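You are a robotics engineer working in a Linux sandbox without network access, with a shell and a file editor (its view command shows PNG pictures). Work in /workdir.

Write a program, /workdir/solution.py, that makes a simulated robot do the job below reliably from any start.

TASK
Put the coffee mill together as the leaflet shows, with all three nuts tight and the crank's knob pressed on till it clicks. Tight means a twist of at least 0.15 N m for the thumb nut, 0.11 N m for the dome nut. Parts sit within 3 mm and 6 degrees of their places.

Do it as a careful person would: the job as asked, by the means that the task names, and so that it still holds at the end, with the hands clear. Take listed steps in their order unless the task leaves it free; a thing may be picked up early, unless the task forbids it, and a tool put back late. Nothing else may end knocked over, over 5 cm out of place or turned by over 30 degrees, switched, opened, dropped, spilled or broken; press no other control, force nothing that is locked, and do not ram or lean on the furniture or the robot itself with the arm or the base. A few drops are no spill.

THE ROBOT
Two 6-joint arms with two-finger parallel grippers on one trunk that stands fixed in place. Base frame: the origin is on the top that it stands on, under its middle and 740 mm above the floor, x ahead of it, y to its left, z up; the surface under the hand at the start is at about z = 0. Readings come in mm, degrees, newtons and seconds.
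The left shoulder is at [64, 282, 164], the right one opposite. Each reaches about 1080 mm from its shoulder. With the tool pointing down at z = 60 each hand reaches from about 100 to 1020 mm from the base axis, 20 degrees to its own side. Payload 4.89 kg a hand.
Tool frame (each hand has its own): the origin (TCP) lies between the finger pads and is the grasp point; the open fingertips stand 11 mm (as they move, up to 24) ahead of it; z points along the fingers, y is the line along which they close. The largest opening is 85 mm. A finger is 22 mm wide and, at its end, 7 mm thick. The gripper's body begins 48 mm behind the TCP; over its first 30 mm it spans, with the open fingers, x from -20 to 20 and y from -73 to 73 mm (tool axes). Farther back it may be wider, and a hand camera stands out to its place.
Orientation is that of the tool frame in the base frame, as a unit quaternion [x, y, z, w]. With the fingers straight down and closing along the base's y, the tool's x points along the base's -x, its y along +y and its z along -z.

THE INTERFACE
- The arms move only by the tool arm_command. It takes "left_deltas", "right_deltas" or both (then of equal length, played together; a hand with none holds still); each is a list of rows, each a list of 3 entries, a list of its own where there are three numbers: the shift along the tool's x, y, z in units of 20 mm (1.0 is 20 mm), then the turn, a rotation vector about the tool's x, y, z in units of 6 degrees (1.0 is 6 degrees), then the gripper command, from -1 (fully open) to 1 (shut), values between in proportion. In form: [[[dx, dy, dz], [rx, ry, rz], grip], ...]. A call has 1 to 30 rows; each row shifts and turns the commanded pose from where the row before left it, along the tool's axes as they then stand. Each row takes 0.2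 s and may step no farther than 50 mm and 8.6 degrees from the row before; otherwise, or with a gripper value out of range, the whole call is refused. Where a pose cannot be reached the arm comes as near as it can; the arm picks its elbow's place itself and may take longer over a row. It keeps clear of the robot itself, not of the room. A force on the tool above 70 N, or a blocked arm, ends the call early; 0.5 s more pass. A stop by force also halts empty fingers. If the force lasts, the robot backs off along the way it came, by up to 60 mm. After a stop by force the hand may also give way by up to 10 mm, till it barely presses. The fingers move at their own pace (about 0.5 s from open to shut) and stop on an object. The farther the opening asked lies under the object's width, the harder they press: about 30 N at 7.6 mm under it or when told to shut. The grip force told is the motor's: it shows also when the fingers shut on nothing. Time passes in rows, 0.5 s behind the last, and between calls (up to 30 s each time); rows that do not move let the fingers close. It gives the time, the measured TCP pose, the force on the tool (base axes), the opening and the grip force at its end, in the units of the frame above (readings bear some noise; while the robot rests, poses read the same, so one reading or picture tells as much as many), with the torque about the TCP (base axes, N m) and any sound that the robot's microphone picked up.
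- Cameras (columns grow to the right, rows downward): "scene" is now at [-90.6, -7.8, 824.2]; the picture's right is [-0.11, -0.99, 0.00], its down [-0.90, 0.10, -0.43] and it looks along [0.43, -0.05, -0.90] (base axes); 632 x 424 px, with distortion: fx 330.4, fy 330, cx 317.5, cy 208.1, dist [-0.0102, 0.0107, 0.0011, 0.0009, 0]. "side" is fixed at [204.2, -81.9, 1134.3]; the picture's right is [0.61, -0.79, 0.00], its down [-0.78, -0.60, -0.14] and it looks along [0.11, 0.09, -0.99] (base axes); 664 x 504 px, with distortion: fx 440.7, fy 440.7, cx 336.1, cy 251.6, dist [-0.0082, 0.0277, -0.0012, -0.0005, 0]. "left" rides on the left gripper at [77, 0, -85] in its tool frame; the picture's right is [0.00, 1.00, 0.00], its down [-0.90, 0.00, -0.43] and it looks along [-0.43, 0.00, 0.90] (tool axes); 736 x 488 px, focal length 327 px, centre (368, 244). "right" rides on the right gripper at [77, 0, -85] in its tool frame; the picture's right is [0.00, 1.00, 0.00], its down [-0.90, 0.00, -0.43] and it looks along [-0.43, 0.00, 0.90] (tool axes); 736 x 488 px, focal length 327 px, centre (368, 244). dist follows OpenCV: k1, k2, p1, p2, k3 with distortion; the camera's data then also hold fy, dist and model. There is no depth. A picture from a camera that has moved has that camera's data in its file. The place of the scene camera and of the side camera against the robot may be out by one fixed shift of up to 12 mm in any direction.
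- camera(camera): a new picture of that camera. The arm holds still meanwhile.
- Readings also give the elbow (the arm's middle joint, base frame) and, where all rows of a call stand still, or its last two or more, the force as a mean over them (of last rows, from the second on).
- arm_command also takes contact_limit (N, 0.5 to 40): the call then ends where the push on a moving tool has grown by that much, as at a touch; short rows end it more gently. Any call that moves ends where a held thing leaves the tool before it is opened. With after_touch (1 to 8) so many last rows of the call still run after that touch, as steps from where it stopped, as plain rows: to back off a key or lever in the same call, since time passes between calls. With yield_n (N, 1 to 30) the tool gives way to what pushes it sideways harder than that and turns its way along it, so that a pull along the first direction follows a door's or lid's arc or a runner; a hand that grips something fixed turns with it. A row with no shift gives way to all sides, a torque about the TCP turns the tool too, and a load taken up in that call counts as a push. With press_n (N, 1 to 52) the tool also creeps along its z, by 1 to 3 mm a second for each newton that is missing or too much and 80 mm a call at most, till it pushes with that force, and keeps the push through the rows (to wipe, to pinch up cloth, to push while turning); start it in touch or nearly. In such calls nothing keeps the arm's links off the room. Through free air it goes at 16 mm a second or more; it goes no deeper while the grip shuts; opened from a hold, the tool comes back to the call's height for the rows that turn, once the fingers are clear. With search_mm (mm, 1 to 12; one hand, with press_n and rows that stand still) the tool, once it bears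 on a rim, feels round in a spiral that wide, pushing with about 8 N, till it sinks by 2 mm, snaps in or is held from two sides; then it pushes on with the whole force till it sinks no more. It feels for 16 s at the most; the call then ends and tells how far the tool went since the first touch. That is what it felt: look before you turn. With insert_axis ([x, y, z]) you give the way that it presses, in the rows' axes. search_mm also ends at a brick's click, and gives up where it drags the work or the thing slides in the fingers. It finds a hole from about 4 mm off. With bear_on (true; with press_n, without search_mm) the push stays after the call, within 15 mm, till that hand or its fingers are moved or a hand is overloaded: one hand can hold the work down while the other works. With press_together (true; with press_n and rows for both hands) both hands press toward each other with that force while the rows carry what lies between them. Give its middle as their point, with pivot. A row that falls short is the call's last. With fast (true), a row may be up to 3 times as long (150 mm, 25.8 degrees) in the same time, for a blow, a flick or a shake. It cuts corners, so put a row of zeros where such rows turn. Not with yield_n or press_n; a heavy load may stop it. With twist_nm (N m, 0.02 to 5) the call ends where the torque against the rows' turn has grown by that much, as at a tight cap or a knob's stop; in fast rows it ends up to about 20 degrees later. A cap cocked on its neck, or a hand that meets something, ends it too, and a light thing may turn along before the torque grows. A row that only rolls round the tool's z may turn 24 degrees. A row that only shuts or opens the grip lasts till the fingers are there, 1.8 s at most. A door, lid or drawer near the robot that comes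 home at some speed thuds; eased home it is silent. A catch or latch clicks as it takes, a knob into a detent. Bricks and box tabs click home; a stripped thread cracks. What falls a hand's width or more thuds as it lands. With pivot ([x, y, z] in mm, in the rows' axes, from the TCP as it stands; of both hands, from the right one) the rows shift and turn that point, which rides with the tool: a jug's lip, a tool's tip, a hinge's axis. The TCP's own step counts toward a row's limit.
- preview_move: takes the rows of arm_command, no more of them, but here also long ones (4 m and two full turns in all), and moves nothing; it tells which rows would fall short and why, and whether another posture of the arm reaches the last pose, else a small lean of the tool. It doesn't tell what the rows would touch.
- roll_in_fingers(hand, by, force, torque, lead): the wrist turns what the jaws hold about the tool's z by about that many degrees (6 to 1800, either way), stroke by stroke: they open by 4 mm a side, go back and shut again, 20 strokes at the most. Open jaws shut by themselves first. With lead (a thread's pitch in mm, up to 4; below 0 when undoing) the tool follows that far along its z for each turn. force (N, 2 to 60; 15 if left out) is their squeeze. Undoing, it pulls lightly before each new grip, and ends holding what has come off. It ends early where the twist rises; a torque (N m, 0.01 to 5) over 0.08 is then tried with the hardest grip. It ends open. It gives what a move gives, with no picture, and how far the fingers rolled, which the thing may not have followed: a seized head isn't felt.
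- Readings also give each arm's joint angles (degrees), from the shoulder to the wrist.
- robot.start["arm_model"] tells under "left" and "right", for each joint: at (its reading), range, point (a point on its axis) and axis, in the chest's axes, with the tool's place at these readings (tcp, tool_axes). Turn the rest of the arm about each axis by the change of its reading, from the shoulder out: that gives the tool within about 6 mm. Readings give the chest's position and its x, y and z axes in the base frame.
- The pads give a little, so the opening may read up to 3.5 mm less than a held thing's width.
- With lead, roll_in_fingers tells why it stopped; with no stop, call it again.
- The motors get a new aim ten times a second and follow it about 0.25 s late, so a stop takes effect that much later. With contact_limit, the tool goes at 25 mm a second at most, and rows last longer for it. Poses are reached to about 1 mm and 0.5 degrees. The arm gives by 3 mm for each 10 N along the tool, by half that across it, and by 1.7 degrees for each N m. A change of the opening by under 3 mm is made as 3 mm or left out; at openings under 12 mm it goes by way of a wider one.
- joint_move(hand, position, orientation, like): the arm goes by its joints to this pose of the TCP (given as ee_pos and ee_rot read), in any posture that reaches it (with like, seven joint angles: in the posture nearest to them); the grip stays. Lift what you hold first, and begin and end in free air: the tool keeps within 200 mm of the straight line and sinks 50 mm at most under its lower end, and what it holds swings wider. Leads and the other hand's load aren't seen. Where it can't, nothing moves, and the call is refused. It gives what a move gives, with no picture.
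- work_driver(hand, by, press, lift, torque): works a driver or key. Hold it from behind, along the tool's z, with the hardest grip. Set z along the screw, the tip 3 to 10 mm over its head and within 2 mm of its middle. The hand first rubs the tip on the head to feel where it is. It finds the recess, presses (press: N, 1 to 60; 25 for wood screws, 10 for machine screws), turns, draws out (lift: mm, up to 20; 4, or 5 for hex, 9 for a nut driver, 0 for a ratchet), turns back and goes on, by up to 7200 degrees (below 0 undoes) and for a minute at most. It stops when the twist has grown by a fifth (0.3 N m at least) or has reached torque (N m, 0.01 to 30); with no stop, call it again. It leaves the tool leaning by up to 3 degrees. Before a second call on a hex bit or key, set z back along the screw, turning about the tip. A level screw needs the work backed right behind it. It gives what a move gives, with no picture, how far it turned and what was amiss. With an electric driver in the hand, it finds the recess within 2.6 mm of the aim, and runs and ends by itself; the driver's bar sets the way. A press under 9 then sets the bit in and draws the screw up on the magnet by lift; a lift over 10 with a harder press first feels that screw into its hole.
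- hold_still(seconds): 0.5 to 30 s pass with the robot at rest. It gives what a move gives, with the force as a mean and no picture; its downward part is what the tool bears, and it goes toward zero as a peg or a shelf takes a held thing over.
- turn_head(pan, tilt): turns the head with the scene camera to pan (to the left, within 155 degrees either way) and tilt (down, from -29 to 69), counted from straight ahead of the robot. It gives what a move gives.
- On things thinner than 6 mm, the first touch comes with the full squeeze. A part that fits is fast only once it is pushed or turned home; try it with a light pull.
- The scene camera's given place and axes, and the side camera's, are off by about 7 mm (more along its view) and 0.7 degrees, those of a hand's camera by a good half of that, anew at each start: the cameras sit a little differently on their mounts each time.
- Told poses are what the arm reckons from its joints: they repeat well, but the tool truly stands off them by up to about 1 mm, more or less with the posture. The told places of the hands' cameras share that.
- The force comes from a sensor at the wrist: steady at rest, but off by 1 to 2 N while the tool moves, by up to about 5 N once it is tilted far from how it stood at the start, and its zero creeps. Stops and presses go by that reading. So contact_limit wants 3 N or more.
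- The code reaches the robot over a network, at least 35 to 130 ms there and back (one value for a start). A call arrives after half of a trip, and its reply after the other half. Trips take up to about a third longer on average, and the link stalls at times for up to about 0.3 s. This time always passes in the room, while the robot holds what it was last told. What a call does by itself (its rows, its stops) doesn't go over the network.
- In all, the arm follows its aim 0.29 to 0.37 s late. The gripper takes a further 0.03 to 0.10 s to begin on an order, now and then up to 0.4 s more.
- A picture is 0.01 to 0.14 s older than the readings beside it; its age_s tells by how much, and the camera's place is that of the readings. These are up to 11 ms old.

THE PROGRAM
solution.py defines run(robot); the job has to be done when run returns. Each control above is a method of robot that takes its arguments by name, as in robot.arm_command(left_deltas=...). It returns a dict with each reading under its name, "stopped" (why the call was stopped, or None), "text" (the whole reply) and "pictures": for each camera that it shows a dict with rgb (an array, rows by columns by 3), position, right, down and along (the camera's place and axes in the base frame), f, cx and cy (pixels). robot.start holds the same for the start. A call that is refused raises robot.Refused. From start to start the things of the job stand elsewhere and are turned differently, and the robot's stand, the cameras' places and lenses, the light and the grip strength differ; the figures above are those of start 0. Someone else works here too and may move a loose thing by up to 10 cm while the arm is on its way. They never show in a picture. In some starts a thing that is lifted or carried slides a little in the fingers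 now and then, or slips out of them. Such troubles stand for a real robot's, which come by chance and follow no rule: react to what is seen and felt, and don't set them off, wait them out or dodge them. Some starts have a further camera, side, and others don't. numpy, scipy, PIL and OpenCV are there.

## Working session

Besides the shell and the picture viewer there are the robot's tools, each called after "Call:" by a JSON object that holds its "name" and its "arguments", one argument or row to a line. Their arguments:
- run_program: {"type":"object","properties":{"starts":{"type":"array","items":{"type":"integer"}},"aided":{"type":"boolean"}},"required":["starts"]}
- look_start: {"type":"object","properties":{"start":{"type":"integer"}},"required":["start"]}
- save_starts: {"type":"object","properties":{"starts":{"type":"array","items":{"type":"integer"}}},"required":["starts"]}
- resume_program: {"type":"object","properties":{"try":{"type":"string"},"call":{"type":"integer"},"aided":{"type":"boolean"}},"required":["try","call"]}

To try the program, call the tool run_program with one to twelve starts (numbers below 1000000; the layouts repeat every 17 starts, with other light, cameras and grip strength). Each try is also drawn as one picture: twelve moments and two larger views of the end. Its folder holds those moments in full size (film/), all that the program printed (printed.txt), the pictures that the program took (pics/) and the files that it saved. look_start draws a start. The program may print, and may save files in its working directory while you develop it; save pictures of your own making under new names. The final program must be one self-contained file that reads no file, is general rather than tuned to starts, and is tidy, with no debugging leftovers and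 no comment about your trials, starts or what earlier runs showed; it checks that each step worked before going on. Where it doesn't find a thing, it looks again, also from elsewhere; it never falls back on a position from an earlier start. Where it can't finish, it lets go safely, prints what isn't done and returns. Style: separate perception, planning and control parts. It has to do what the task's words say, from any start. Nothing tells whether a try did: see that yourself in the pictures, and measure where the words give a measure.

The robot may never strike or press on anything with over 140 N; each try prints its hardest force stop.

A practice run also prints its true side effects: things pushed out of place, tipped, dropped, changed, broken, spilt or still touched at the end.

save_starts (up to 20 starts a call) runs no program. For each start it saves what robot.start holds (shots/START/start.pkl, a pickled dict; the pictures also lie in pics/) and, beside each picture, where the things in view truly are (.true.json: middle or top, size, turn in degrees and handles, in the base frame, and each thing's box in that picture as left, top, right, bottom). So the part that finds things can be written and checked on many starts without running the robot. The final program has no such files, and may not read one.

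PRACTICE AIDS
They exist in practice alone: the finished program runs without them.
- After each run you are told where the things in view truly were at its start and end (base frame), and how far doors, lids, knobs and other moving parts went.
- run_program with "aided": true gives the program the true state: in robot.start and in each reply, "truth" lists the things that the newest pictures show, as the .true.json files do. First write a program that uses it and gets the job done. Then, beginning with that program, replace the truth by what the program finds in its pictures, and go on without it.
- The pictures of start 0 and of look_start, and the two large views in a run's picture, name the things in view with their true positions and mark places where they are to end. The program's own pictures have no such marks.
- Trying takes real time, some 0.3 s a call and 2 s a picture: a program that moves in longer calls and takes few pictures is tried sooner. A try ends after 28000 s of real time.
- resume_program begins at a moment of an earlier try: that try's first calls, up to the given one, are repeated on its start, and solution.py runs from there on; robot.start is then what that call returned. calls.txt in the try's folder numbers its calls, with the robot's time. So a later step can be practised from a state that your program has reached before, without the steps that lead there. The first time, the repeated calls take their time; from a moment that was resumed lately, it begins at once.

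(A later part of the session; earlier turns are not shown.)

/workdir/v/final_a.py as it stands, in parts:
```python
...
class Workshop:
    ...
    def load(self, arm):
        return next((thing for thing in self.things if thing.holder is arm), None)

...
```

View /workdir/runs/021_start53/film.png

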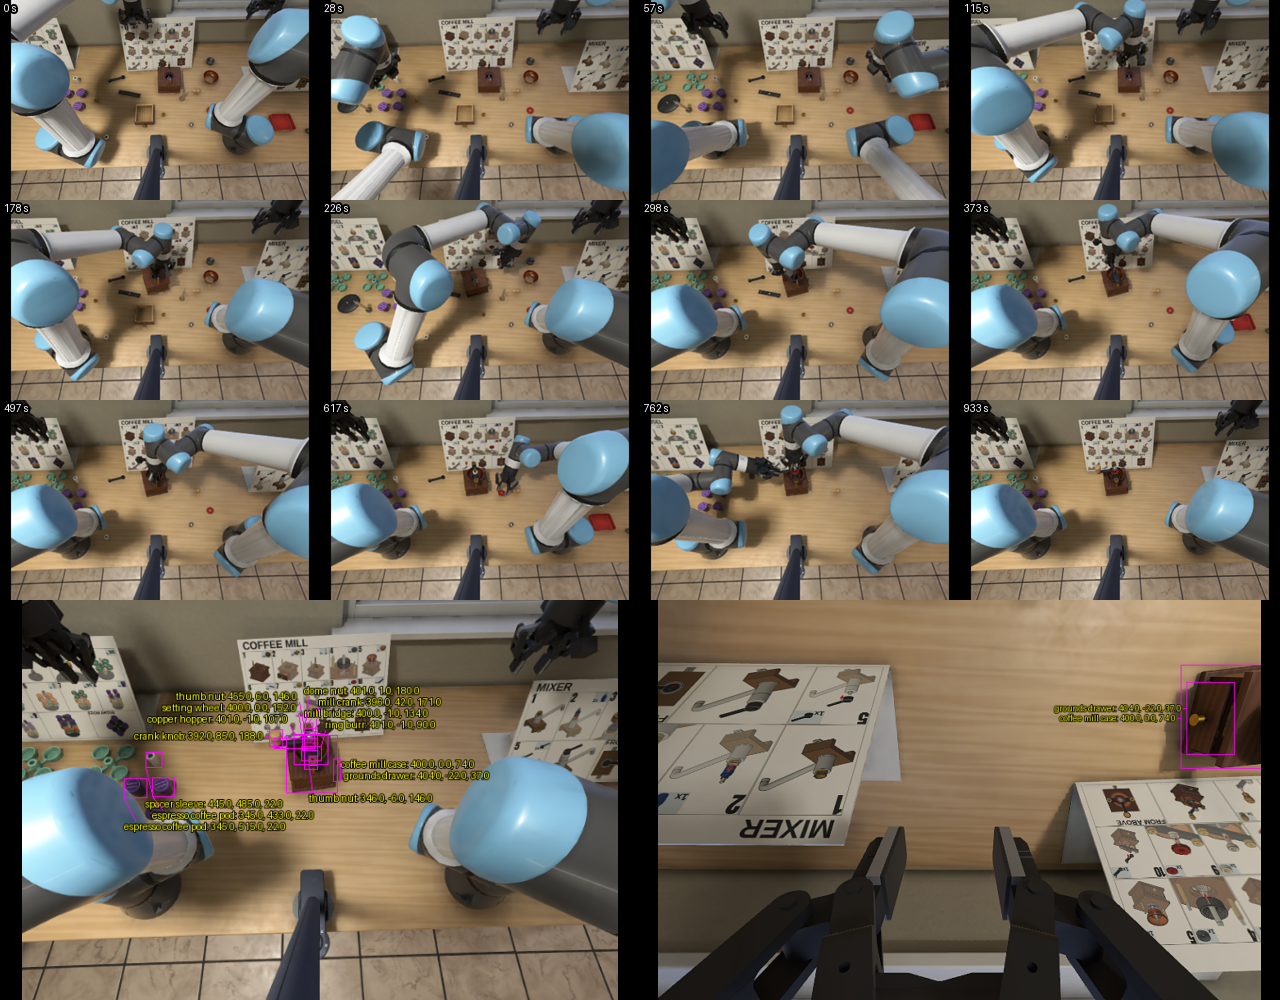

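```bash
cd /workdir; ls; ls runs | tail -30; cat src/70_job.py
```

```text
build.sh
dev
pics
runs
shots
solution.py
src
src_015
start0
tools_mont.py
v
019_start117
019_start118
019_start120
019_start121
019_start123
019_start133
020_start117
020_start123
020_start34
020_start35
020_start36
020_start37
020_start39
020_start40
020_start41
020_start42
020_start43
020_start45
021_start44
021_start46
021_start47
021_start48
021_start49
021_start50
021_start51
021_start53
021_start55
021_start58
021_start59
021_start62


class Seat(typing.NamedTuple):
    """Where a part goes: its poses in the frame of its `base`, the grasps for it and the heights to look from.

    On its way the part may `drift` that far in the fingers.  Let go, it may stand `proud` of its seat until it is
    pressed home, or `sag` until it is clamped.  After so many `tries` it is put aside and all is measured anew.
    """
    poses: list
    grasps: list
    looks: tuple = ()
    base: Kind = CASE
    drift: float = 8.0
    proud: float = 0.0
    sag: np.ndarray = np.eye(4)
    tries: int = 3


def spun(pose, angles=range(0, 360, 15)):
    return [pose @ turn("z", angle) for angle in angles]


SEATS = {
    DRAWER: Seat([shift(0, -18, 15)], [Grasp(wall.turned(), -20, 0, 2) for wall in DRAWER.pinches[:2]]),
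    SHAFT: Seat(spun(shift(z=62)), [Grasp(SHAFT.pinches[0])], (34,)),
    RING: Seat(spun(shift(z=79.5), (0, 180)), [Grasp(RING.pinches[0], -21, 0, -9)], (112, 20)),
    HOPPER: Seat(spun(shift(z=86.5), (-20, 0, 20, 160, 180, 200)), [Grasp(pinch) for pinch in HOPPER.pinches[:2]],
                 (106, 26)),
    BRIDGE: Seat(spun(shift(z=130), (0, 180)), [Grasp(BRIDGE.pinches[0])], (64, 24)),
    THUMB_NUT: Seat(spun(shift(55, 0, 139)), [Grasp(THUMB_NUT.pinches[0])], (28, 16), drift=3.0),
    BUSH: Seat(spun(shift(z=139)), [Grasp(BUSH.pinches[0])], (54,)),
    WHEEL: Seat(spun(shift(z=148)), [Grasp(WHEEL.pinches[0])], (45,)),
    CRANK: Seat([flat_pose(0, 0, 90, 158)], [Grasp(CRANK.pinches[0]), Grasp(CRANK.pinches[0].turned())], (36, 25),
                sag=shift(z=0.5) @ turn("y", 6.5), tries=1),
    DOME_NUT: Seat(spun(shift(z=170)), [Grasp(DOME_NUT.pinches[0])], (26, 15), drift=3.0),
    KNOB: Seat(spun(shift(85, 0, 10)), [Grasp(KNOB.pinches[0])], (34, 23), CRANK, proud=2.5),
}
PITCH = 1.0
STUDS = [SEATS[THUMB_NUT]._replace(poses=spun(shift(x, 0, 139))) for x in (55, -55)]
CRANK_HOLDS = [Grasp(Pinch((85, 0, 1), 20, 9, 180 + swing, slack=22, cost=abs(swing) / 60), lean, 2, 6)
               for swing in (0, 14, -14) for lean in (58, 66)]
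CRANK_TURNS = [Grasp(CRANK.pinches[1]), Grasp(CRANK.pinches[1].turned())]


def drawer_lane(case_pose):
    """Where the drawer is held before the case, and the shifts that the hand makes from there."""
    steps = [(0, 82, 0), (44, -15, 50), (-44, -15, 50), (44, 55, 0), (-44, 55, 0)]
    return [(case_pose @ shift(0, -138, 16), 0.0)], [case_pose[:3, :3] @ step for step in steps]


class Assembly(Scout):
    """The leaflet's steps."""

    def spot_mill(self, pictures, within=4):
        """Measures where the mill stands and, once the crank is on, which way that points."""
        case, crank = self.one(CASE), self.one(CRANK)
        if not (self.spot(case, pictures, within) or self.spot(case, pictures, 14)):
            raise Lost(case, "is no longer in its place")
        if crank.holder is case:
            group = self.group(crank)
            match = Match([(part.kind.solid, part.pose) for part in group], case.pose, pictures, self.scenery(group))
            spread = (0.3, 0.3, 1.0, 0, 0, 2)
            known = copy.copy(match).refine(spread).rate()
            match.scan(0, 0, 0, 0, 0, np.arange(-180, 180, 1.5)).refine(spread).rate()
            match = match if match.support > known.support + 0.12 else known
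            crank.local = turn("z", yaw_of(inverse(case.pose) @ match.frame)) @ crank.local

    def inspect(self):
        """Measures the mill from above."""
        place = self.one(CASE).pose[:2, 3]
        arm = self.go_to_any([(tool_pose((*place, 250), yaw, lean), abs(lean) / 10)
                              for yaw in range(0, 360, 15) for lean in (0, 20, -20, 40)])
        if arm is None:
            raise StepFailed("no hand can get over the mill")
        self.spot_mill([arm.look()], 8)

    # -- case and drawer ------------------------------------------------------

    def choose_stand(self):
        """A pose for the case at which the mill can be built, and the parts that have to make way first."""
        case = self.one(CASE)
        loose = [thing for thing in self.things if thing is not case]
        movable = functools.cache(lambda thing: self.errand(thing, loose).within_reach())
        for pose, in_the_way in itertools.islice(stands(case, loose, self.room(self.things)), 600):
            room = self.room(in_the_way + [case, self.one(DRAWER)])
            reaches = self.reaches(room)
            works = [Stop([(pose @ place, 0.0) for place in SEATS[kind].poses[::3]], room, reaches)
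                     .holds(SEATS[kind].grasps[0]) for kind in (RING, THUMB_NUT, KNOB)]
            if any(sum(min(hold[0] for hold in holds) < 1.5 for holds in work.values()) < 2 for work in works):
                continue
            places, way = drawer_lane(pose)
            lane = Stop(places, room, reaches, way)
            if not any(hold[0] < 1.5 for grasp in SEATS[DRAWER].grasps
                       for holds in lane.holds(grasp).values() for hold in holds):
                continue
            mill = [Thing(CASE, pose)] + [Thing(kind, pose @ SEATS[kind].poses[0]) for kind in (HOPPER, CRANK)]
            in_the_way += [thing for thing in loose if thing not in in_the_way
                           and np.linalg.norm(thing.pose[:2, 3] - pose[:2, 3]) < 190
                           and not self.errand(thing, self.things, mill).within_reach()]
            if all(map(movable, in_the_way)) and (np.allclose(pose, case.footing) or self.case_move(pose, in_the_way)):
                return pose, in_the_way
        raise StepFailed("there is no place for the case with room for the drawer before it")

    def case_move(self, pose, without=()):
        errand = self.errand(self.one(CASE), without)
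        return cheapest_transfer(errand.here, errand.stop([(pose, 0.0)]), CASE.grasps[:12])

    def place_case(self):
        """Stands the case where both hands reach it, with a free lane before its opening."""
        case = self.one(CASE)
        pose, in_the_way = self.choose_stand()
        self.reserved = [Thing(CASE, pose), Thing(DRAWER, pose @ shift(y=-138))]
        for thing in in_the_way:
            self.move_aside(thing)
        if not np.allclose(pose, case.footing):
            plan = self.case_move(pose)
            if plan is None:
                raise StepFailed("no hand can move the case")
            self.carry(case, plan)
            self.inspect()

    def fit_drawer(self):
        """Slides the drawer most of the way in by its side wall, then pushes it home by its knob."""
        case, drawer = self.one(CASE), self.one(DRAWER)
        if drawer.holder is not case:
            self.find_opening()
            self.place_case()
            self.slide_drawer(case, drawer, SEATS[DRAWER])
        self.push_drawer(case, drawer, SEATS[DRAWER])
        self.reserved = []

    def slide_drawer(self, case, drawer, seat):
        plan = self.stage(drawer, seat.grasps, *drawer_lane(case.pose))
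        self.take(drawer, plan)
        arm = plan.arm

        def at(y, z):
            return case.pose @ shift(0, y, z) @ inverse(drawer.local)

        self.travel(arm, at(-140, 22))
        for lift in (16, 17, 15):
            picture = arm.look()
            self.gauge_carried(arm, picture)
            self.spot_mill([picture])
            arm.feel(at(-140, lift), at(-135, lift))
            arm.feel(at(-132, lift), at(-58, lift), force=7.0)
            if (inverse(case.pose) @ drawer.pose)[1, 3] > -80:
                self.release(arm, case, case.pose @ shift(0, (inverse(case.pose) @ drawer.pose)[1, 3], 15))
                arm.move(shift(*case.pose[:3, :3] @ (0, -12, 40)) @ arm.aim)
                return
            arm.move(at(-140, lift), at(-140, 22))
            self.check_hold(arm)
        raise StepFailed("the drawer does not go into its opening")

    def gauge_drawer(self, drawer, home, picture):
        """Measures how far the drawer stands out of the case."""
        self.spot_mill([picture], 6)
        steps = np.arange(-60, 3.1, 1.0) + (inverse(drawer.local) @ home)[1, 3]
        match = Match([(DRAWER.solid, drawer.pose)], drawer.pose, [picture], self.scenery([drawer]))
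        if match.scan(0, steps, 0, 0, 0, 0).refine((0.5, 2, 0.5, 0, 0, 0.5)).rate().support < 0.35:
            raise Lost(drawer, "is not in the case")
        drawer.local = drawer.local @ shift(y=(inverse(drawer.pose) @ match.pose)[1, 3])
        return (inverse(drawer.local) @ home)[1, 3]

    def push_drawer(self, case, drawer, seat):
        def way(yaw, lean):
            start, end = (case.pose @ tool_pose((0, y, 32), yaw, lean) @ shift(z=-Gripper.tip(0))
                          for y in (drawer.local[1, 3] - 87, -90.5))
            return raised(start, 70), start, end

        reaches = self.reaches(self.room())
        pushes = [(reaches[arm].effort(way(*stance))[0] + arm.parked + cost, arm, stance)
                  for arm in self.arms for cost, stance in enumerate([(-90, -20), (-90, -35), (90, 30)])]
        _, arm, stance = min(pushes, key=lambda push: push[0])
        self.travel(arm, way(*stance)[0], 0)
        self.gauge_drawer(drawer, seat.poses[0], arm.look())
        above, start, end = way(*stance)
        if not arm.feel(raised(start, 50), start, force=8.0):
            raise StepFailed("the fingers met something before the drawer")
        for _ in range(3):
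            if arm.feel(end, force=10.0, step=3.0) or np.linalg.norm(arm.pose[:3, 3] - end[:3, 3]) < 5:
                break
        arm.move(shift(*case.pose[:3, 1] * -14) @ arm.aim, above)
        drawer.local = seat.poses[0]
        out = self.gauge_drawer(drawer, seat.poses[0], arm.look())
        if out > 2:
            raise StepFailed(f"the drawer still stands {out:.0f} mm out")
        drawer.local = seat.poses[0]

    # -- parts that are set on from above -------------------------------------

    def bring(self, thing, seat, costs=None):
        """Fetches the part and holds it over its seat; returns the arm and the chosen pose on the seat."""
        base = self.one(seat.base)
        places = [(base.pose @ pose, cost) for pose, cost in zip(seat.poses, costs or itertools.repeat(0.0))]
        plan = self.stage(thing, seat.grasps, places, [(0, 0, seat.looks[0])])
        self.take(thing, plan)
        self.travel(plan.arm, raised(plan.goal, seat.looks[0]) @ inverse(thing.local))
        return plan.arm, inverse(base.pose) @ plan.goal

    def over(self, arm, seat, place, height):
        """The tool pose that holds the part at a height over its seat."""
        return raised(self.one(seat.base).pose @ place, height) @ inverse(self.load(arm).local)

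    def standoff(self, arm, seat, place):
        """How far the held part is above its seat."""
        self.check_hold(arm)
        return (inverse(self.one(seat.base).pose @ place) @ self.load(arm).pose)[2, 3]

    def measure(self, arm, seat, pictures=()):
        """Measures the held part and the mill; a part that has slid too far has to be taken anew."""
        load, picture = self.load(arm), arm.look()
        drift = self.gauge_carried(arm, picture)
        self.spot_mill([*pictures, picture])
        if drift > seat.drift:
            load.slides += 1
            raise StepFailed(f"the {load.kind.name} has slid in the fingers")
        return picture

    def lower(self, arm, seat, place, pictures=()):
        """Lowers the part, correcting at each height to look from, till it meets something; returns its standoff."""
        for upper, under in zip(seat.looks, seat.looks[1:] + (-6,)):
            self.measure(arm, seat, pictures)
            if not arm.feel(self.over(arm, seat, place, upper - 2), self.over(arm, seat, place, under), force=4.0):
                break
        return self.standoff(arm, seat, place)

    def leave(self, arm, thing, seat, place):
        """Lets go of a part that sits on the mill, and checks in a picture that it stays."""
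        thing.holder, thing.local = self.one(seat.base), place @ seat.sag
        arm.jaws(arm.grasp.opening)
        arm.move(raised(arm.aim, 60))
        picture = arm.look()
        self.spot_mill([picture])
        match = Match([(thing.kind.solid, thing.pose)], thing.pose, [picture], self.scenery([thing]))
        if match.scan(*[np.arange(-2, 2.1, 1.0)] * 2, 0, 0, 0, 0).rate().support < 0.15 and match.share > 0.2:
            raise Lost(thing, "has not stayed in its place")

    def fit(self, kind, seat=None, costs=None):
        """Sets a part on its seat; where it hangs up, feels round for the way down, and else tries anew."""
        thing, seat = self.one(kind), seat or SEATS[kind]
        if thing.holder is not None:
            return
        arm, place = self.bring(thing, seat, costs)
        for attempt in range(seat.tries):
            gap = self.lower(arm, seat, place)
            if gap > 2.5 + seat.proud:
                arm.press(10, search_mm=2 + attempt)
                self.measure(arm, seat)
                gap = self.standoff(arm, seat, place)
            if -8 < gap < 2.5 + seat.proud + attempt / 2:
                return self.leave(arm, thing, seat, place)
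            arm.move(raised(arm.aim, max(0, seat.looks[0] - gap)))
        raise StepFailed(f"the {kind.name} comes to rest {abs(gap):.0f} mm off its seat")

    def fit_crank(self):
        """Sets the crank on the shaft's square, pointing sideways so that a hand can hold it later."""
        case, seat = self.one(CASE), SEATS[CRANK]
        if self.one(CRANK).holder is case:
            return
        pictures = self.look_round(min(self.arms, key=lambda arm: arm.parked), (*case.pose[:2, 3], 190))
        self.spot_mill(pictures)
        angle = square_angle(case.pose @ SEATS[SHAFT].poses[0], pictures, self.scenery())
        poses = spun(seat.poses[0], angle + np.arange(0, 360, 90))
        costs = [0.0 if self.crank_holds(case.pose @ pose) else 3.0 for pose in poses]
        self.fit(CRANK, seat._replace(poses=poses), costs)

    def level_crank(self, swing=0.0):
        """The pose of the fitted crank if it is lifted level and swung on by some degrees."""
        return self.one(CASE).pose @ flat_pose(0, 0, yaw_of(self.one(CRANK).local) + swing, SEATS[CRANK].poses[0][2, 3])

    def crank_holds(self, pose):
        """The ways, best first, as (cost, arm, grasp), to hold the crank while the other hand turns the dome nut."""
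        room, found = self.room(self.group(self.one(CASE))), []
        reaches = self.reaches(room)
        for arm, grasp in itertools.product(self.arms, CRANK_HOLDS):
            turner = self.other(arm).kinematics
            joints = turner.solve(tool_pose((*pose[:2, 3], 205), 90 * turner.side))
            if joints is not None and room.crowding([pose @ grasp.tool], grasp.opening)[0] < np.inf:
                sweep = np.vstack([turner.links(np.r_[joints[:5], spin]) for spin in range(-160, 161, 20)])
                tool = pose @ grasp.tool
                cost = max(Reach(arm.kinematics, sweep, room).effort([tool])[0],
                           reaches[arm].effort([tool, raised(tool, 50)])[0])
                found.append((cost + grasp.cost - CRANK_HOLDS[0].cost, arm, grasp))
        return sorted((hold for hold in found if hold[0] < 2.8), key=lambda hold: hold[0])

    def turn_crank(self, angle):
        """Turns the crank by its arm till it points along `angle` in the case's frame."""
        crank = self.one(CRANK)

        def swings():
            left = wrap(angle - yaw_of(crank.local))
            return np.linspace(0, left, 2 + int(abs(left) / 7))

        for _ in range(5):
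            if abs(swings()[-1]) < 1.2:
                return
            reaches = self.reaches(self.room())
            arcs = [(arm, grasp, *reaches[arm].stretch([self.level_crank(swing) @ grasp.tool for swing in swings()]))
                    for arm in self.arms for grasp in CRANK_TURNS]
            arm, grasp, count, _ = max(arcs, key=lambda arc: arc[2] - (arc[3] + 0.5 * arc[0].parked) / 10)
            if count < 2:
                break
            self.travel(arm, raised(crank.pose @ grasp.tool, 55), grasp.opening)
            self.spot_mill([arm.look()])
            self.grip(arm, crank, grasp, crank.pose @ grasp.tool, 50)
            hold, steps = inverse(crank.pose) @ arm.aim, swings()[:count]
            arm.play([self.level_crank(swing) @ hold for swing in steps])
            crank.local = turn("z", steps[-1]) @ crank.local
            arm.jaws(grasp.opening)
            arm.move(raised(arm.aim, 70))
            self.spot_mill([arm.look()])
        raise StepFailed("the crank does not come to point as the leaflet shows")

    # -- nuts and knob --------------------------------------------------------

    def start_nut(self, arm, nut, seat, place):
        """Sets the held nut on its stud and turns it under a light push till a light pull shows that it has caught."""
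        free = arm.weigh()
        for attempt in range(3):
            first = self.measure(arm, seat)
            swing = -Arm.STROKE / 2 - arm.wound
            arm.spin(swing, 0)
            place = place @ turn("z", -swing)
            gap = self.lower(arm, seat, place, [first])
            if attempt:
                arm.press(6, search_mm=2)
            axis = flat_pose(*nut.pose[:2, 3])
            arm.press(4, [axis @ turn("z", -part) @ inverse(axis) @ arm.aim for part in np.linspace(0, Arm.STROKE, 40)])
            self.check_hold(arm)
            place, seated = place @ turn("z", -Arm.STROKE), arm.pose
            for lift in (4, 7, max(12.0, seat.looks[0] - gap)):
                arm.play(between(arm.aim, raised(seated, lift), 4.1))
                if arm.weigh() > free + 1.4:
                    arm.play(between(arm.aim, seated, 4.1) + [seated])
                    return nut.hand_to(self.one(CASE))
        raise StepFailed(f"the {nut.kind.name} does not catch on its thread")

    def return_to_nut(self, arm, nut, seat):
        """Brings the open fingers round a nut that has caught on its stud."""
        def at():
            return flat_pose(*nut.pose[:2, 3], 90 * arm.kinematics.side, nut.pose[2, 3]) @ seat.grasps[0].tool

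        self.travel(arm, raised(at(), 40), seat.grasps[0].opening, alone=False)
        self.spot_mill([arm.look()])
        arm.feel(raised(at(), 35), at(), force=8.0)

    def tighten(self, arm, nut, seat, torque):
        """Runs down a nut that the fingers are at, in long strokes while it turns freely, and tightens it."""
        grasp = arm.grasp = seat.grasps[0]

        def centred():
            return nut.pose @ turn("z", tool_yaw(arm.aim) - tool_yaw(nut.pose)) @ grasp.tool

        nut.local, stalls = flat_pose(*nut.local[:2, 3], z=nut.local[2, 3]), 0
        while stalls < 2 and nut.local[2, 3] > seat.poses[0][2, 3] + 1.0:
            arm.spin(-Arm.STROKE / 2 - arm.wound, grasp.width + 10, centred())
            stalls += not arm.spin(Arm.STROKE, 0, twist_nm=0.09)
            if arm.gap < grasp.width - 6:
                raise Lost(nut, "has come off its stud")
            nut.local[2, 3] -= PITCH * (arm.wound + Arm.STROKE / 2) / 360
        arm.spin(-75 - arm.wound, grasp.width + 10, centred())
        for _ in range(4):
            arm.roll(1800, force=15, torque=torque, lead=PITCH)
            if "torque asked" in arm.text:
                nut.local = seat.poses[0]
                arm.jaws(grasp.opening)
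                arm.move(raised(arm.aim, 60))
                return
        raise StepFailed(f"the {nut.kind.name} does not come tight")

    def fit_thumb_nut(self, seat):
        stud = self.one(CASE).pose @ seat.poses[0]
        nuts = [(np.linalg.norm((stud - thing.pose)[:2, 3]), thing) for thing in self.things if thing.kind is THUMB_NUT]
        _, nut = min((pair for pair in nuts if pair[1].holder is None or pair[0] < 20), key=lambda pair: pair[0])
        if nut.holder is None:
            arm, place = self.bring(nut, seat)
            self.start_nut(arm, nut, seat, place)
        else:
            arm = min(self.arms, key=lambda arm: arm.parked)
            self.return_to_nut(arm, nut, seat)
        self.tighten(arm, nut, seat, 0.22)

    def fit_dome_nut(self):
        """One hand keeps the crank from turning, loosely so that it can rise level; the other screws the nut on."""
        case, crank, nut, seat = self.one(CASE), self.one(CRANK), self.one(DOME_NUT), SEATS[DOME_NUT]
        if not self.crank_holds(self.level_crank()):
            swings = (swing for swing in sorted(range(-180, 180, 15), key=abs)
                      if all(self.crank_holds(self.level_crank(swing + play)) for play in (-4, 4)))
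            self.turn_crank(yaw_of(crank.local) + next(swings, 0))
        holds = self.crank_holds(self.level_crank())
        if not holds:
            raise StepFailed("no hand can hold the crank")
        _, holder, grasp = holds[0]
        arm, plan = self.other(holder), None
        if nut.holder is None:
            holding = holder.kinematics.links(holder.kinematics.solve(self.level_crank() @ grasp.tool))
            plan = self.stage(nut, seat.grasps, [(case.pose @ pose, 0.0) for pose in seat.poses],
                              [(0, 0, seat.looks[0])], {arm: Reach(arm.kinematics, holding, self.room([nut]))})
        self.travel(holder, raised(self.level_crank() @ grasp.tool, 45), grasp.opening)
        self.spot_mill([holder.look()])
        self.grip(holder, crank, grasp, self.level_crank() @ grasp.tool, 40)
        holder.jaws(grasp.width + 3.5)
        if plan is None:
            self.return_to_nut(arm, nut, seat)
        else:
            place = flat_pose(0, 0, yaw_of(plan.goal) - yaw_of(case.pose)) @ seat.poses[0]
            self.take(nut, plan, alone=False)
            self.travel(arm, self.over(arm, seat, place, seat.looks[0]), alone=False)
            self.start_nut(arm, nut, seat, place)
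        self.tighten(arm, nut, seat, 0.17)
        crank.hand_to(case, self.level_crank())
        holder.jaws(grasp.opening)
        self.travel(arm, arm.parking, alone=False)
        self.inspect()

    def fit_knob(self):
        """Sets the knob on the crank's pin and presses on its top with shut fingers, ever harder, till it clicks."""
        knob = self.one(KNOB)
        if knob.holder is None:
            for arm in self.arms:
                arm.sounds = []
            self.fit(KNOB)
        if any(arm.heard("snap", "click") for arm in self.arms):
            return

        def over_top(height, yaw):
            return tool_pose(apply(knob.pose, (0, 0, KNOB.solid.high[2] + Gripper.tip(0) + height)), yaw)

        arm = self.go_to_any([(over_top(25, yaw), 0.0) for yaw in range(0, 360, 15)], 0)
        if arm is None:
            raise StepFailed("no hand can get over the knob")
        self.spot_mill([arm.look()])
        if arm.feel(over_top(20, tool_yaw(arm.aim)), over_top(-10, tool_yaw(arm.aim)), force=4.0):
            raise Lost(knob, "is not on the crank's pin")
        for force in (14, 24, 34, 44, 52, 52):
            arm.press(force, [arm.aim] * 5)
            if arm.heard("snap", "click"):
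                break
        arm.move(raised(arm.aim, 50))
        if not arm.heard("snap", "click"):
            raise StepFailed("the knob does not click")
        self.spot_mill([arm.look()])

    # -- the whole job --------------------------------------------------------

    def steps(self):
        """The job as (name, action) pairs, in the leaflet's order."""
        def setting(*kinds):
            return [(f"fit the {kind.name}", functools.partial(self.fit, kind)) for kind in kinds]

        aligning = functools.partial(self.turn_crank, yaw_of(SEATS[CRANK].poses[0]))
        return [("find the parts", self.explore), ("put in the drawer", self.fit_drawer),
                *setting(SHAFT, RING, HOPPER, BRIDGE),
                ("tighten the first thumb nut", functools.partial(self.fit_thumb_nut, STUDS[0])),
                ("tighten the second thumb nut", functools.partial(self.fit_thumb_nut, STUDS[1])),
                *setting(BUSH, WHEEL), ("fit the crank", self.fit_crank), ("tighten the dome nut", self.fit_dome_nut),
                ("turn the crank as the leaflet shows", aligning), ("press on the knob", self.fit_knob),
                ("check the crank's direction", aligning)]

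    def persist(self, action, tries=10):
        """Runs a step till it works out, with a recovery after each failure; gives up after three collisions."""
        for attempt in range(tries):
            try:
                if attempt:
                    self.recover()
                action()
                return self.choose_parking()
            except StepFailed as trouble:
                if attempt == tries - 1 or self.bumps > 2:
                    raise
                print(f"Trying again: {trouble}.")

    def withdraw(self):
        """Opens fingers that are shut on a fitted part; if both hands are at work, parks them, the upper first."""
        for arm in self.arms:
            if not self.load(arm) and arm.opening < arm.gap - 2:
                arm.jaws(arm.gap + 14)
        if not any(arm.parked for arm in self.arms):
            arm = min(self.arms, key=lambda arm: arm.aim[2, 2])
            self.travel(arm, arm.parking, alone=False)

    def recover(self):
        """Finds what has gone astray, measures the mill anew and empties the hands."""
        self.withdraw()
        if len(self.things) == len(KINDS):
            for thing in self.things:
                if thing.astray:
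                    self.find_again(thing)
            self.inspect()
            for arm in filter(self.load, self.arms):
                self.put_away(arm)

    def let_go(self):
        """Empties and parks both hands, as far as that can be done."""
        with contextlib.suppress(StepFailed):
            self.withdraw()
        for arm in sorted(self.arms, key=lambda arm: arm.parked):
            with contextlib.suppress(StepFailed):
                if self.load(arm):
                    self.put_away(arm)
            with contextlib.suppress(StepFailed):
                if self.load(arm):
                    arm.feel(raised(arm.aim, -arm.aim[2, 3]), force=4.0)
                    self.release(arm)
                if not arm.parked:
                    self.travel(arm, arm.parking, alone=False)


def run(robot):
    assembly = Assembly(robot)
    steps = assembly.steps()
    try:
        while steps:
            assembly.persist(steps[0][1])
            steps.pop(0)
        print("The coffee mill is put together.")
    except Exception as trouble:
        print(f"Stopped: {trouble}. Not done: " + "; ".join(name for name, _ in steps) + ".")
    assembly.let_go()
```

```bash
cd /workdir; ls runs/021_start53; ls runs/021_start53/pics | grep png | tr '\n' ' '; cat runs/021_start53/printed.txt; head -120 runs/021_start53/calls.txt
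```

```text
calls.txt
film
film.png
pics
printed.txt
solution.py
000_left.png 000_right.png 000_scene.png 000_side.png 005_left.png 008_left.png 010_left.png 013_left.png 015_left.png 018_left.png 022_right.png 025_right.png 027_right.png 030_right.png 032_right.png 035_right.png 038_right.png 040_right.png 043_right.png 047_left.png 049_left.png 052_left.png 056_left.png 059_left.png 062_left.png 065_left.png 068_left.png 072_left.png 075_left.png 078_left.png 081_left.png 089_left.png 093_left.png 097_left.png 100_left.png 102_left.png 107_left.png 110_right.png 114_right.png 116_right.png 119_right.png 123_right.png 126_right.png 130_right.png 132_right.png 134_right.png 139_right.png 142_right.png 145_right.png 147_right.png 150_right.png 154_right.png 156_right.png 159_right.png 163_right.png 165_right.png 167_right.png 191_right.png 194_right.png 197_right.png 199_right.png 201_right.png 228_left.png 231_left.png 233_left.png 237_left.png 241_left.png 243_left.png 247_left.png 250_right.png 253_right.png 255_right.png 260_right.png 263_right.png 265_right.png 269_right.png 271_right.png 273_right.png 276_right.png 279_right.png 282_right.png 284_right.png 286_right.png 290_right.png 292_right.png 295_right.png 298_right.png 303_left.png 308_right.png 311_right.png 314_right.png 316_right.png 319_right.png 343_left.png 345_left.png 348_left.png 350_left.png 355_left.png 358_left.png 361_left.png 364_left.png 366_left.png 368_left.png 372_left.png 374_left.png 380_left.png 382_left.png 389_left.png The coffee mill is put together.
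1 2.9 s arm_command
2 5.6 s arm_command
3 9.4 s arm_command
4 9.5 s camera
5 12.4 s arm_command
6 12.4 s camera
7 16.3 s arm_command
8 16.4 s camera
9 20.8 s arm_command
10 20.9 s camera
11 25.3 s arm_command
12 25.4 s camera
13 28.5 s arm_command
14 28.6 s camera
15 33.8 s arm_command
16 37.6 s arm_command
17 37.7 s camera
18 40.5 s arm_command
19 40.6 s camera
20 44.5 s arm_command
21 44.5 s camera
22 49.0 s arm_command
23 49.1 s camera
24 53.5 s arm_command
25 53.6 s camera
26 56.7 s arm_command
27 56.7 s camera
28 90.2 s arm_command
29 90.3 s camera
30 94.2 s arm_command
31 94.3 s camera
32 98.1 s arm_command
33 98.2 s camera
34 102.5 s arm_command
35 107.3 s arm_command
36 107.4 s camera
37 111.3 s arm_command
38 111.4 s camera
39 115.2 s arm_command
40 115.3 s camera
41 148.0 s arm_command
42 151.7 s arm_command
43 151.7 s camera
44 159.0 s arm_command
45 159.1 s camera
46 169.0 s arm_command
47 169.1 s camera
48 173.7 s arm_command
49 175.3 s arm_command
50 175.4 s camera
51 178.1 s arm_command
52 178.4 s camera
53 180.8 s arm_command
54 181.9 s arm_command
55 184.8 s arm_command
56 184.9 s camera
57 192.1 s arm_command
58 192.2 s camera
59 195.5 s arm_command
60 196.6 s arm_command
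61 196.7 s camera
62 202.6 s arm_command
63 202.8 s camera
64 204.5 s arm_command
65 208.4 s arm_command
66 209.4 s arm_command
67 210.7 s arm_command
68 211.9 s arm_command
69 213.8 s arm_command
70 213.8 s camera
71 217.7 s arm_command
72 222.2 s arm_command
73 223.9 s arm_command
74 224.0 s camera
75 225.8 s arm_command
76 228.2 s arm_command
77 228.3 s camera
78 231.9 s arm_command
79 232.9 s arm_command
80 233.0 s camera
81 236.5 s arm_command
82 236.6 s camera
83 239.3 s arm_command
84 240.4 s arm_command
85 241.7 s arm_command
86 241.7 s camera
87 247.2 s arm_command
88 251.8 s arm_command
89 251.9 s camera
90 254.7 s arm_command
91 256.4 s arm_command
92 256.4 s camera
93 262.6 s arm_command
94 262.7 s camera
95 267.4 s arm_command
96 267.5 s camera
97 269.7 s arm_command
98 270.8 s arm_command
99 272.1 s arm_command
100 272.1 s camera
101 274.1 s arm_command
102 280.1 s arm_command
103 280.2 s camera
104 283.0 s arm_command
105 284.1 s arm_command
106 284.2 s camera
107 288.6 s arm_command
108 288.6 s camera
109 293.1 s arm_command
110 293.1 s camera
111 295.6 s arm_command
112 296.6 s arm_command
113 297.9 s arm_command
114 298.0 s camera
115 299.7 s arm_command
116 303.0 s arm_command
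117 303.1 s camera
118 305.6 s arm_command
119 306.9 s arm_command
120 307.0 s camera
```

```bash
cd /workdir; cat runs/021_start62/printed.txt; grep -n -i "force\|stop" runs/021_start62/calls.txt | head -40; ls runs/021_start62; cat dev/common.py
```

```text
Trying again: the drawer is no longer in its place.
Trying again: the thumb nut has slid in the fingers.
Trying again: the knob slipped out of the fingers.
The coffee mill is put together.
calls.txt
film
film.png
pics
printed.txt
solution.py
import sys,pickle,json,glob,time,os
exec(open('dev/meas.py').read())
for f in sorted(glob.glob('src/[1-4]*.py')):
    if '10_' not in f: exec(compile(open(f).read(),f,'exec'))
from PIL import Image
def loadpic(png,mount,gap=85.2):
    d=json.load(open(png[:-4]+'.json')); d['rgb']=np.array(Image.open(png).convert('RGB')); return Picture(d,mount,gap)
def truth(st):
    T={}
    for f in glob.glob(f'shots/{st%17}/pics/*.true.json'):
        for t in json.load(open(f))['things']: T[(t['name'],tuple(t['centre']))]=t
    return list(T.values())
```

```bash
cd /workdir; sed -n 40,75p runs/021_start53/calls.txt; python3 - <<'E'
import json
for n in (47,49,52,56,59,62,65,68,72,75):
    d=json.load(open(f'runs/021_start53/pics/{n:03d}_left.json'))
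    print(n,{k:d[k] for k in d if k in('position','along','call','time_s')})
print(d.keys())
E
cat tools_mont.py
```

```text
40 115.3 s camera
41 148.0 s arm_command
42 151.7 s arm_command
43 151.7 s camera
44 159.0 s arm_command
45 159.1 s camera
46 169.0 s arm_command
47 169.1 s camera
48 173.7 s arm_command
49 175.3 s arm_command
50 175.4 s camera
51 178.1 s arm_command
52 178.4 s camera
53 180.8 s arm_command
54 181.9 s arm_command
55 184.8 s arm_command
56 184.9 s camera
57 192.1 s arm_command
58 192.2 s camera
59 195.5 s arm_command
60 196.6 s arm_command
61 196.7 s camera
62 202.6 s arm_command
63 202.8 s camera
64 204.5 s arm_command
65 208.4 s arm_command
66 209.4 s arm_command
67 210.7 s arm_command
68 211.9 s arm_command
69 213.8 s arm_command
70 213.8 s camera
71 217.7 s arm_command
72 222.2 s arm_command
73 223.9 s arm_command
74 224.0 s camera
75 225.8 s arm_command
47 {'position': [441.7, -8.8, 295.0], 'along': [-0.1617, -0.4033, -0.9006]}
49 {'position': [355.8, -28.5, 295.0], 'along': [0.323, -0.2909, -0.9006]}
52 {'position': [344.6, -116.0, 294.8], 'along': [0.3847, 0.1986, -0.9014]}
56 {'position': [410.4, -304.1, 250.3], 'along': [0.009, 0.4249, -0.9052]}
59 {'position': [415.1, 146.1, 248.4], 'along': [-0.0003, -0.4322, -0.9017]}
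62 {'position': [335.9, -120.7, 257.7], 'along': [0.4312, -0.0082, -0.9023]}
65 {'position': [335.1, -120.5, 177.9], 'along': [0.4308, -0.0064, -0.9024]}
68 {'position': [337.7, -61.5, 204.0], 'along': [0.4159, 0.1114, -0.9026]}
72 {'position': [324.1, 1.1, 334.9], 'along': [0.4284, -0.0013, -0.9037]}
75 {'position': [223.4, 19.5, 195.5], 'along': [-0.0965, -0.0019, -0.9953]}
dict_keys(['position', 'right', 'down', 'along', 'f', 'cx', 'cy', 'age_s'])
import sys
from PIL import Image
def mont(paths,cols,out,scale=1.0):
    ims=[Image.open(p).convert('RGB') for p in paths]
    w=int(max(i.width for i in ims)*scale);h=int(max(i.height for i in ims)*scale)
    rows=(len(ims)+cols-1)//cols
    M=Image.new('RGB',(w*cols,h*rows))
    for k,i in enumerate(ims):
        M.paste(i.resize((int(i.width*scale),int(i.height*scale)),Image.LANCZOS),((k%cols)*w,(k//cols)*h))
    M.save(out)
if __name__=='__main__':
    mont(sys.argv[4:],int(sys.argv[2]),sys.argv[1],float(sys.argv[3]))
```

```bash
cd /workdir; python3 tools_mont.py /tmp/m.png 2 1.0 runs/021_start53/pics/0{72,75,78,81}_left.png; python3 - <<'E'
import json,glob
for f in sorted(glob.glob('runs/021_start53/pics/*.json'))[20:42]:
    d=json.load(open(f))
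    print(f[-16:],d['position'],d['along'])
E
```

```text
cs/049_left.json [355.8, -28.5, 295.0] [0.323, -0.2909, -0.9006]
cs/052_left.json [344.6, -116.0, 294.8] [0.3847, 0.1986, -0.9014]
cs/056_left.json [410.4, -304.1, 250.3] [0.009, 0.4249, -0.9052]
cs/059_left.json [415.1, 146.1, 248.4] [-0.0003, -0.4322, -0.9017]
cs/062_left.json [335.9, -120.7, 257.7] [0.4312, -0.0082, -0.9023]
cs/065_left.json [335.1, -120.5, 177.9] [0.4308, -0.0064, -0.9024]
cs/068_left.json [337.7, -61.5, 204.0] [0.4159, 0.1114, -0.9026]
cs/072_left.json [324.1, 1.1, 334.9] [0.4284, -0.0013, -0.9037]
cs/075_left.json [223.4, 19.5, 195.5] [-0.0965, -0.0019, -0.9953]
cs/078_left.json [223.7, 20.0, 142.9] [-0.0967, -0.0013, -0.9953]
cs/081_left.json [473.1, -98.4, 165.3] [0.027, -0.0991, -0.9948]
cs/089_left.json [428.6, -106.2, 230.2] [0.0274, -0.0965, -0.995]
cs/093_left.json [429.1, -105.7, 230.3] [0.0273, -0.0964, -0.995]
cs/097_left.json [328.7, -81.5, 246.9] [-0.1088, -0.416, -0.9028]
cs/100_left.json [328.0, -80.1, 180.7] [-0.1093, -0.4239, -0.8991]
cs/102_left.json [418.9, 77.6, 274.6] [-0.111, -0.4208, -0.9003]
cs/107_left.json [418.9, 77.1, 302.5] [-0.1109, -0.4204, -0.9006]
s/110_right.json [574.9, -395.3, 176.6] [-0.0007, 0.0791, -0.9969]
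s/114_right.json [574.6, -395.2, 137.9] [-0.0006, 0.0786, -0.9969]
s/116_right.json [428.2, 10.6, 329.9] [-0.0769, -0.0177, -0.9969]
s/119_right.json [428.8, 12.0, 235.5] [-0.0766, -0.018, -0.9969]
s/123_right.json [429.2, 12.2, 277.9] [-0.0772, -0.0188, -0.9968]
```

View /tmp/m.png

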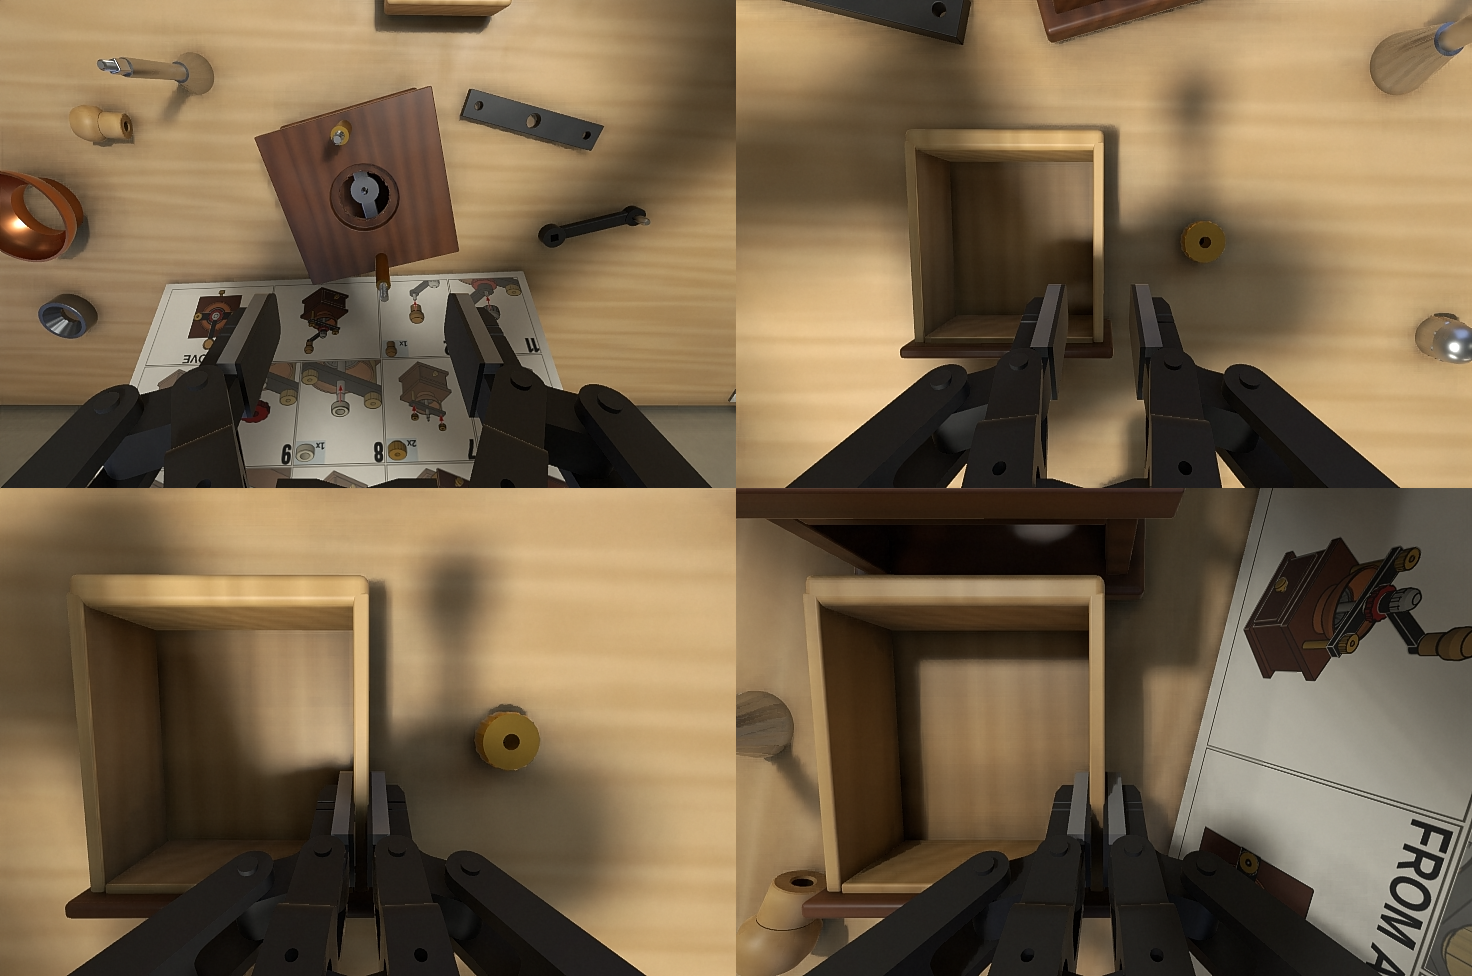

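```bash
cd /workdir; python3 tools_mont.py /tmp/m.png 2 1.0 runs/021_start53/pics/0{89,93}_left.png runs/021_start53/pics/{102,107}_left.png; sed -n 76,95p runs/021_start53/calls.txt
```

```text
76 228.2 s arm_command
77 228.3 s camera
78 231.9 s arm_command
79 232.9 s arm_command
80 233.0 s camera
81 236.5 s arm_command
82 236.6 s camera
83 239.3 s arm_command
84 240.4 s arm_command
85 241.7 s arm_command
86 241.7 s camera
87 247.2 s arm_command
88 251.8 s arm_command
89 251.9 s camera
90 254.7 s arm_command
91 256.4 s arm_command
92 256.4 s camera
93 262.6 s arm_command
94 262.7 s camera
95 267.4 s arm_command
```

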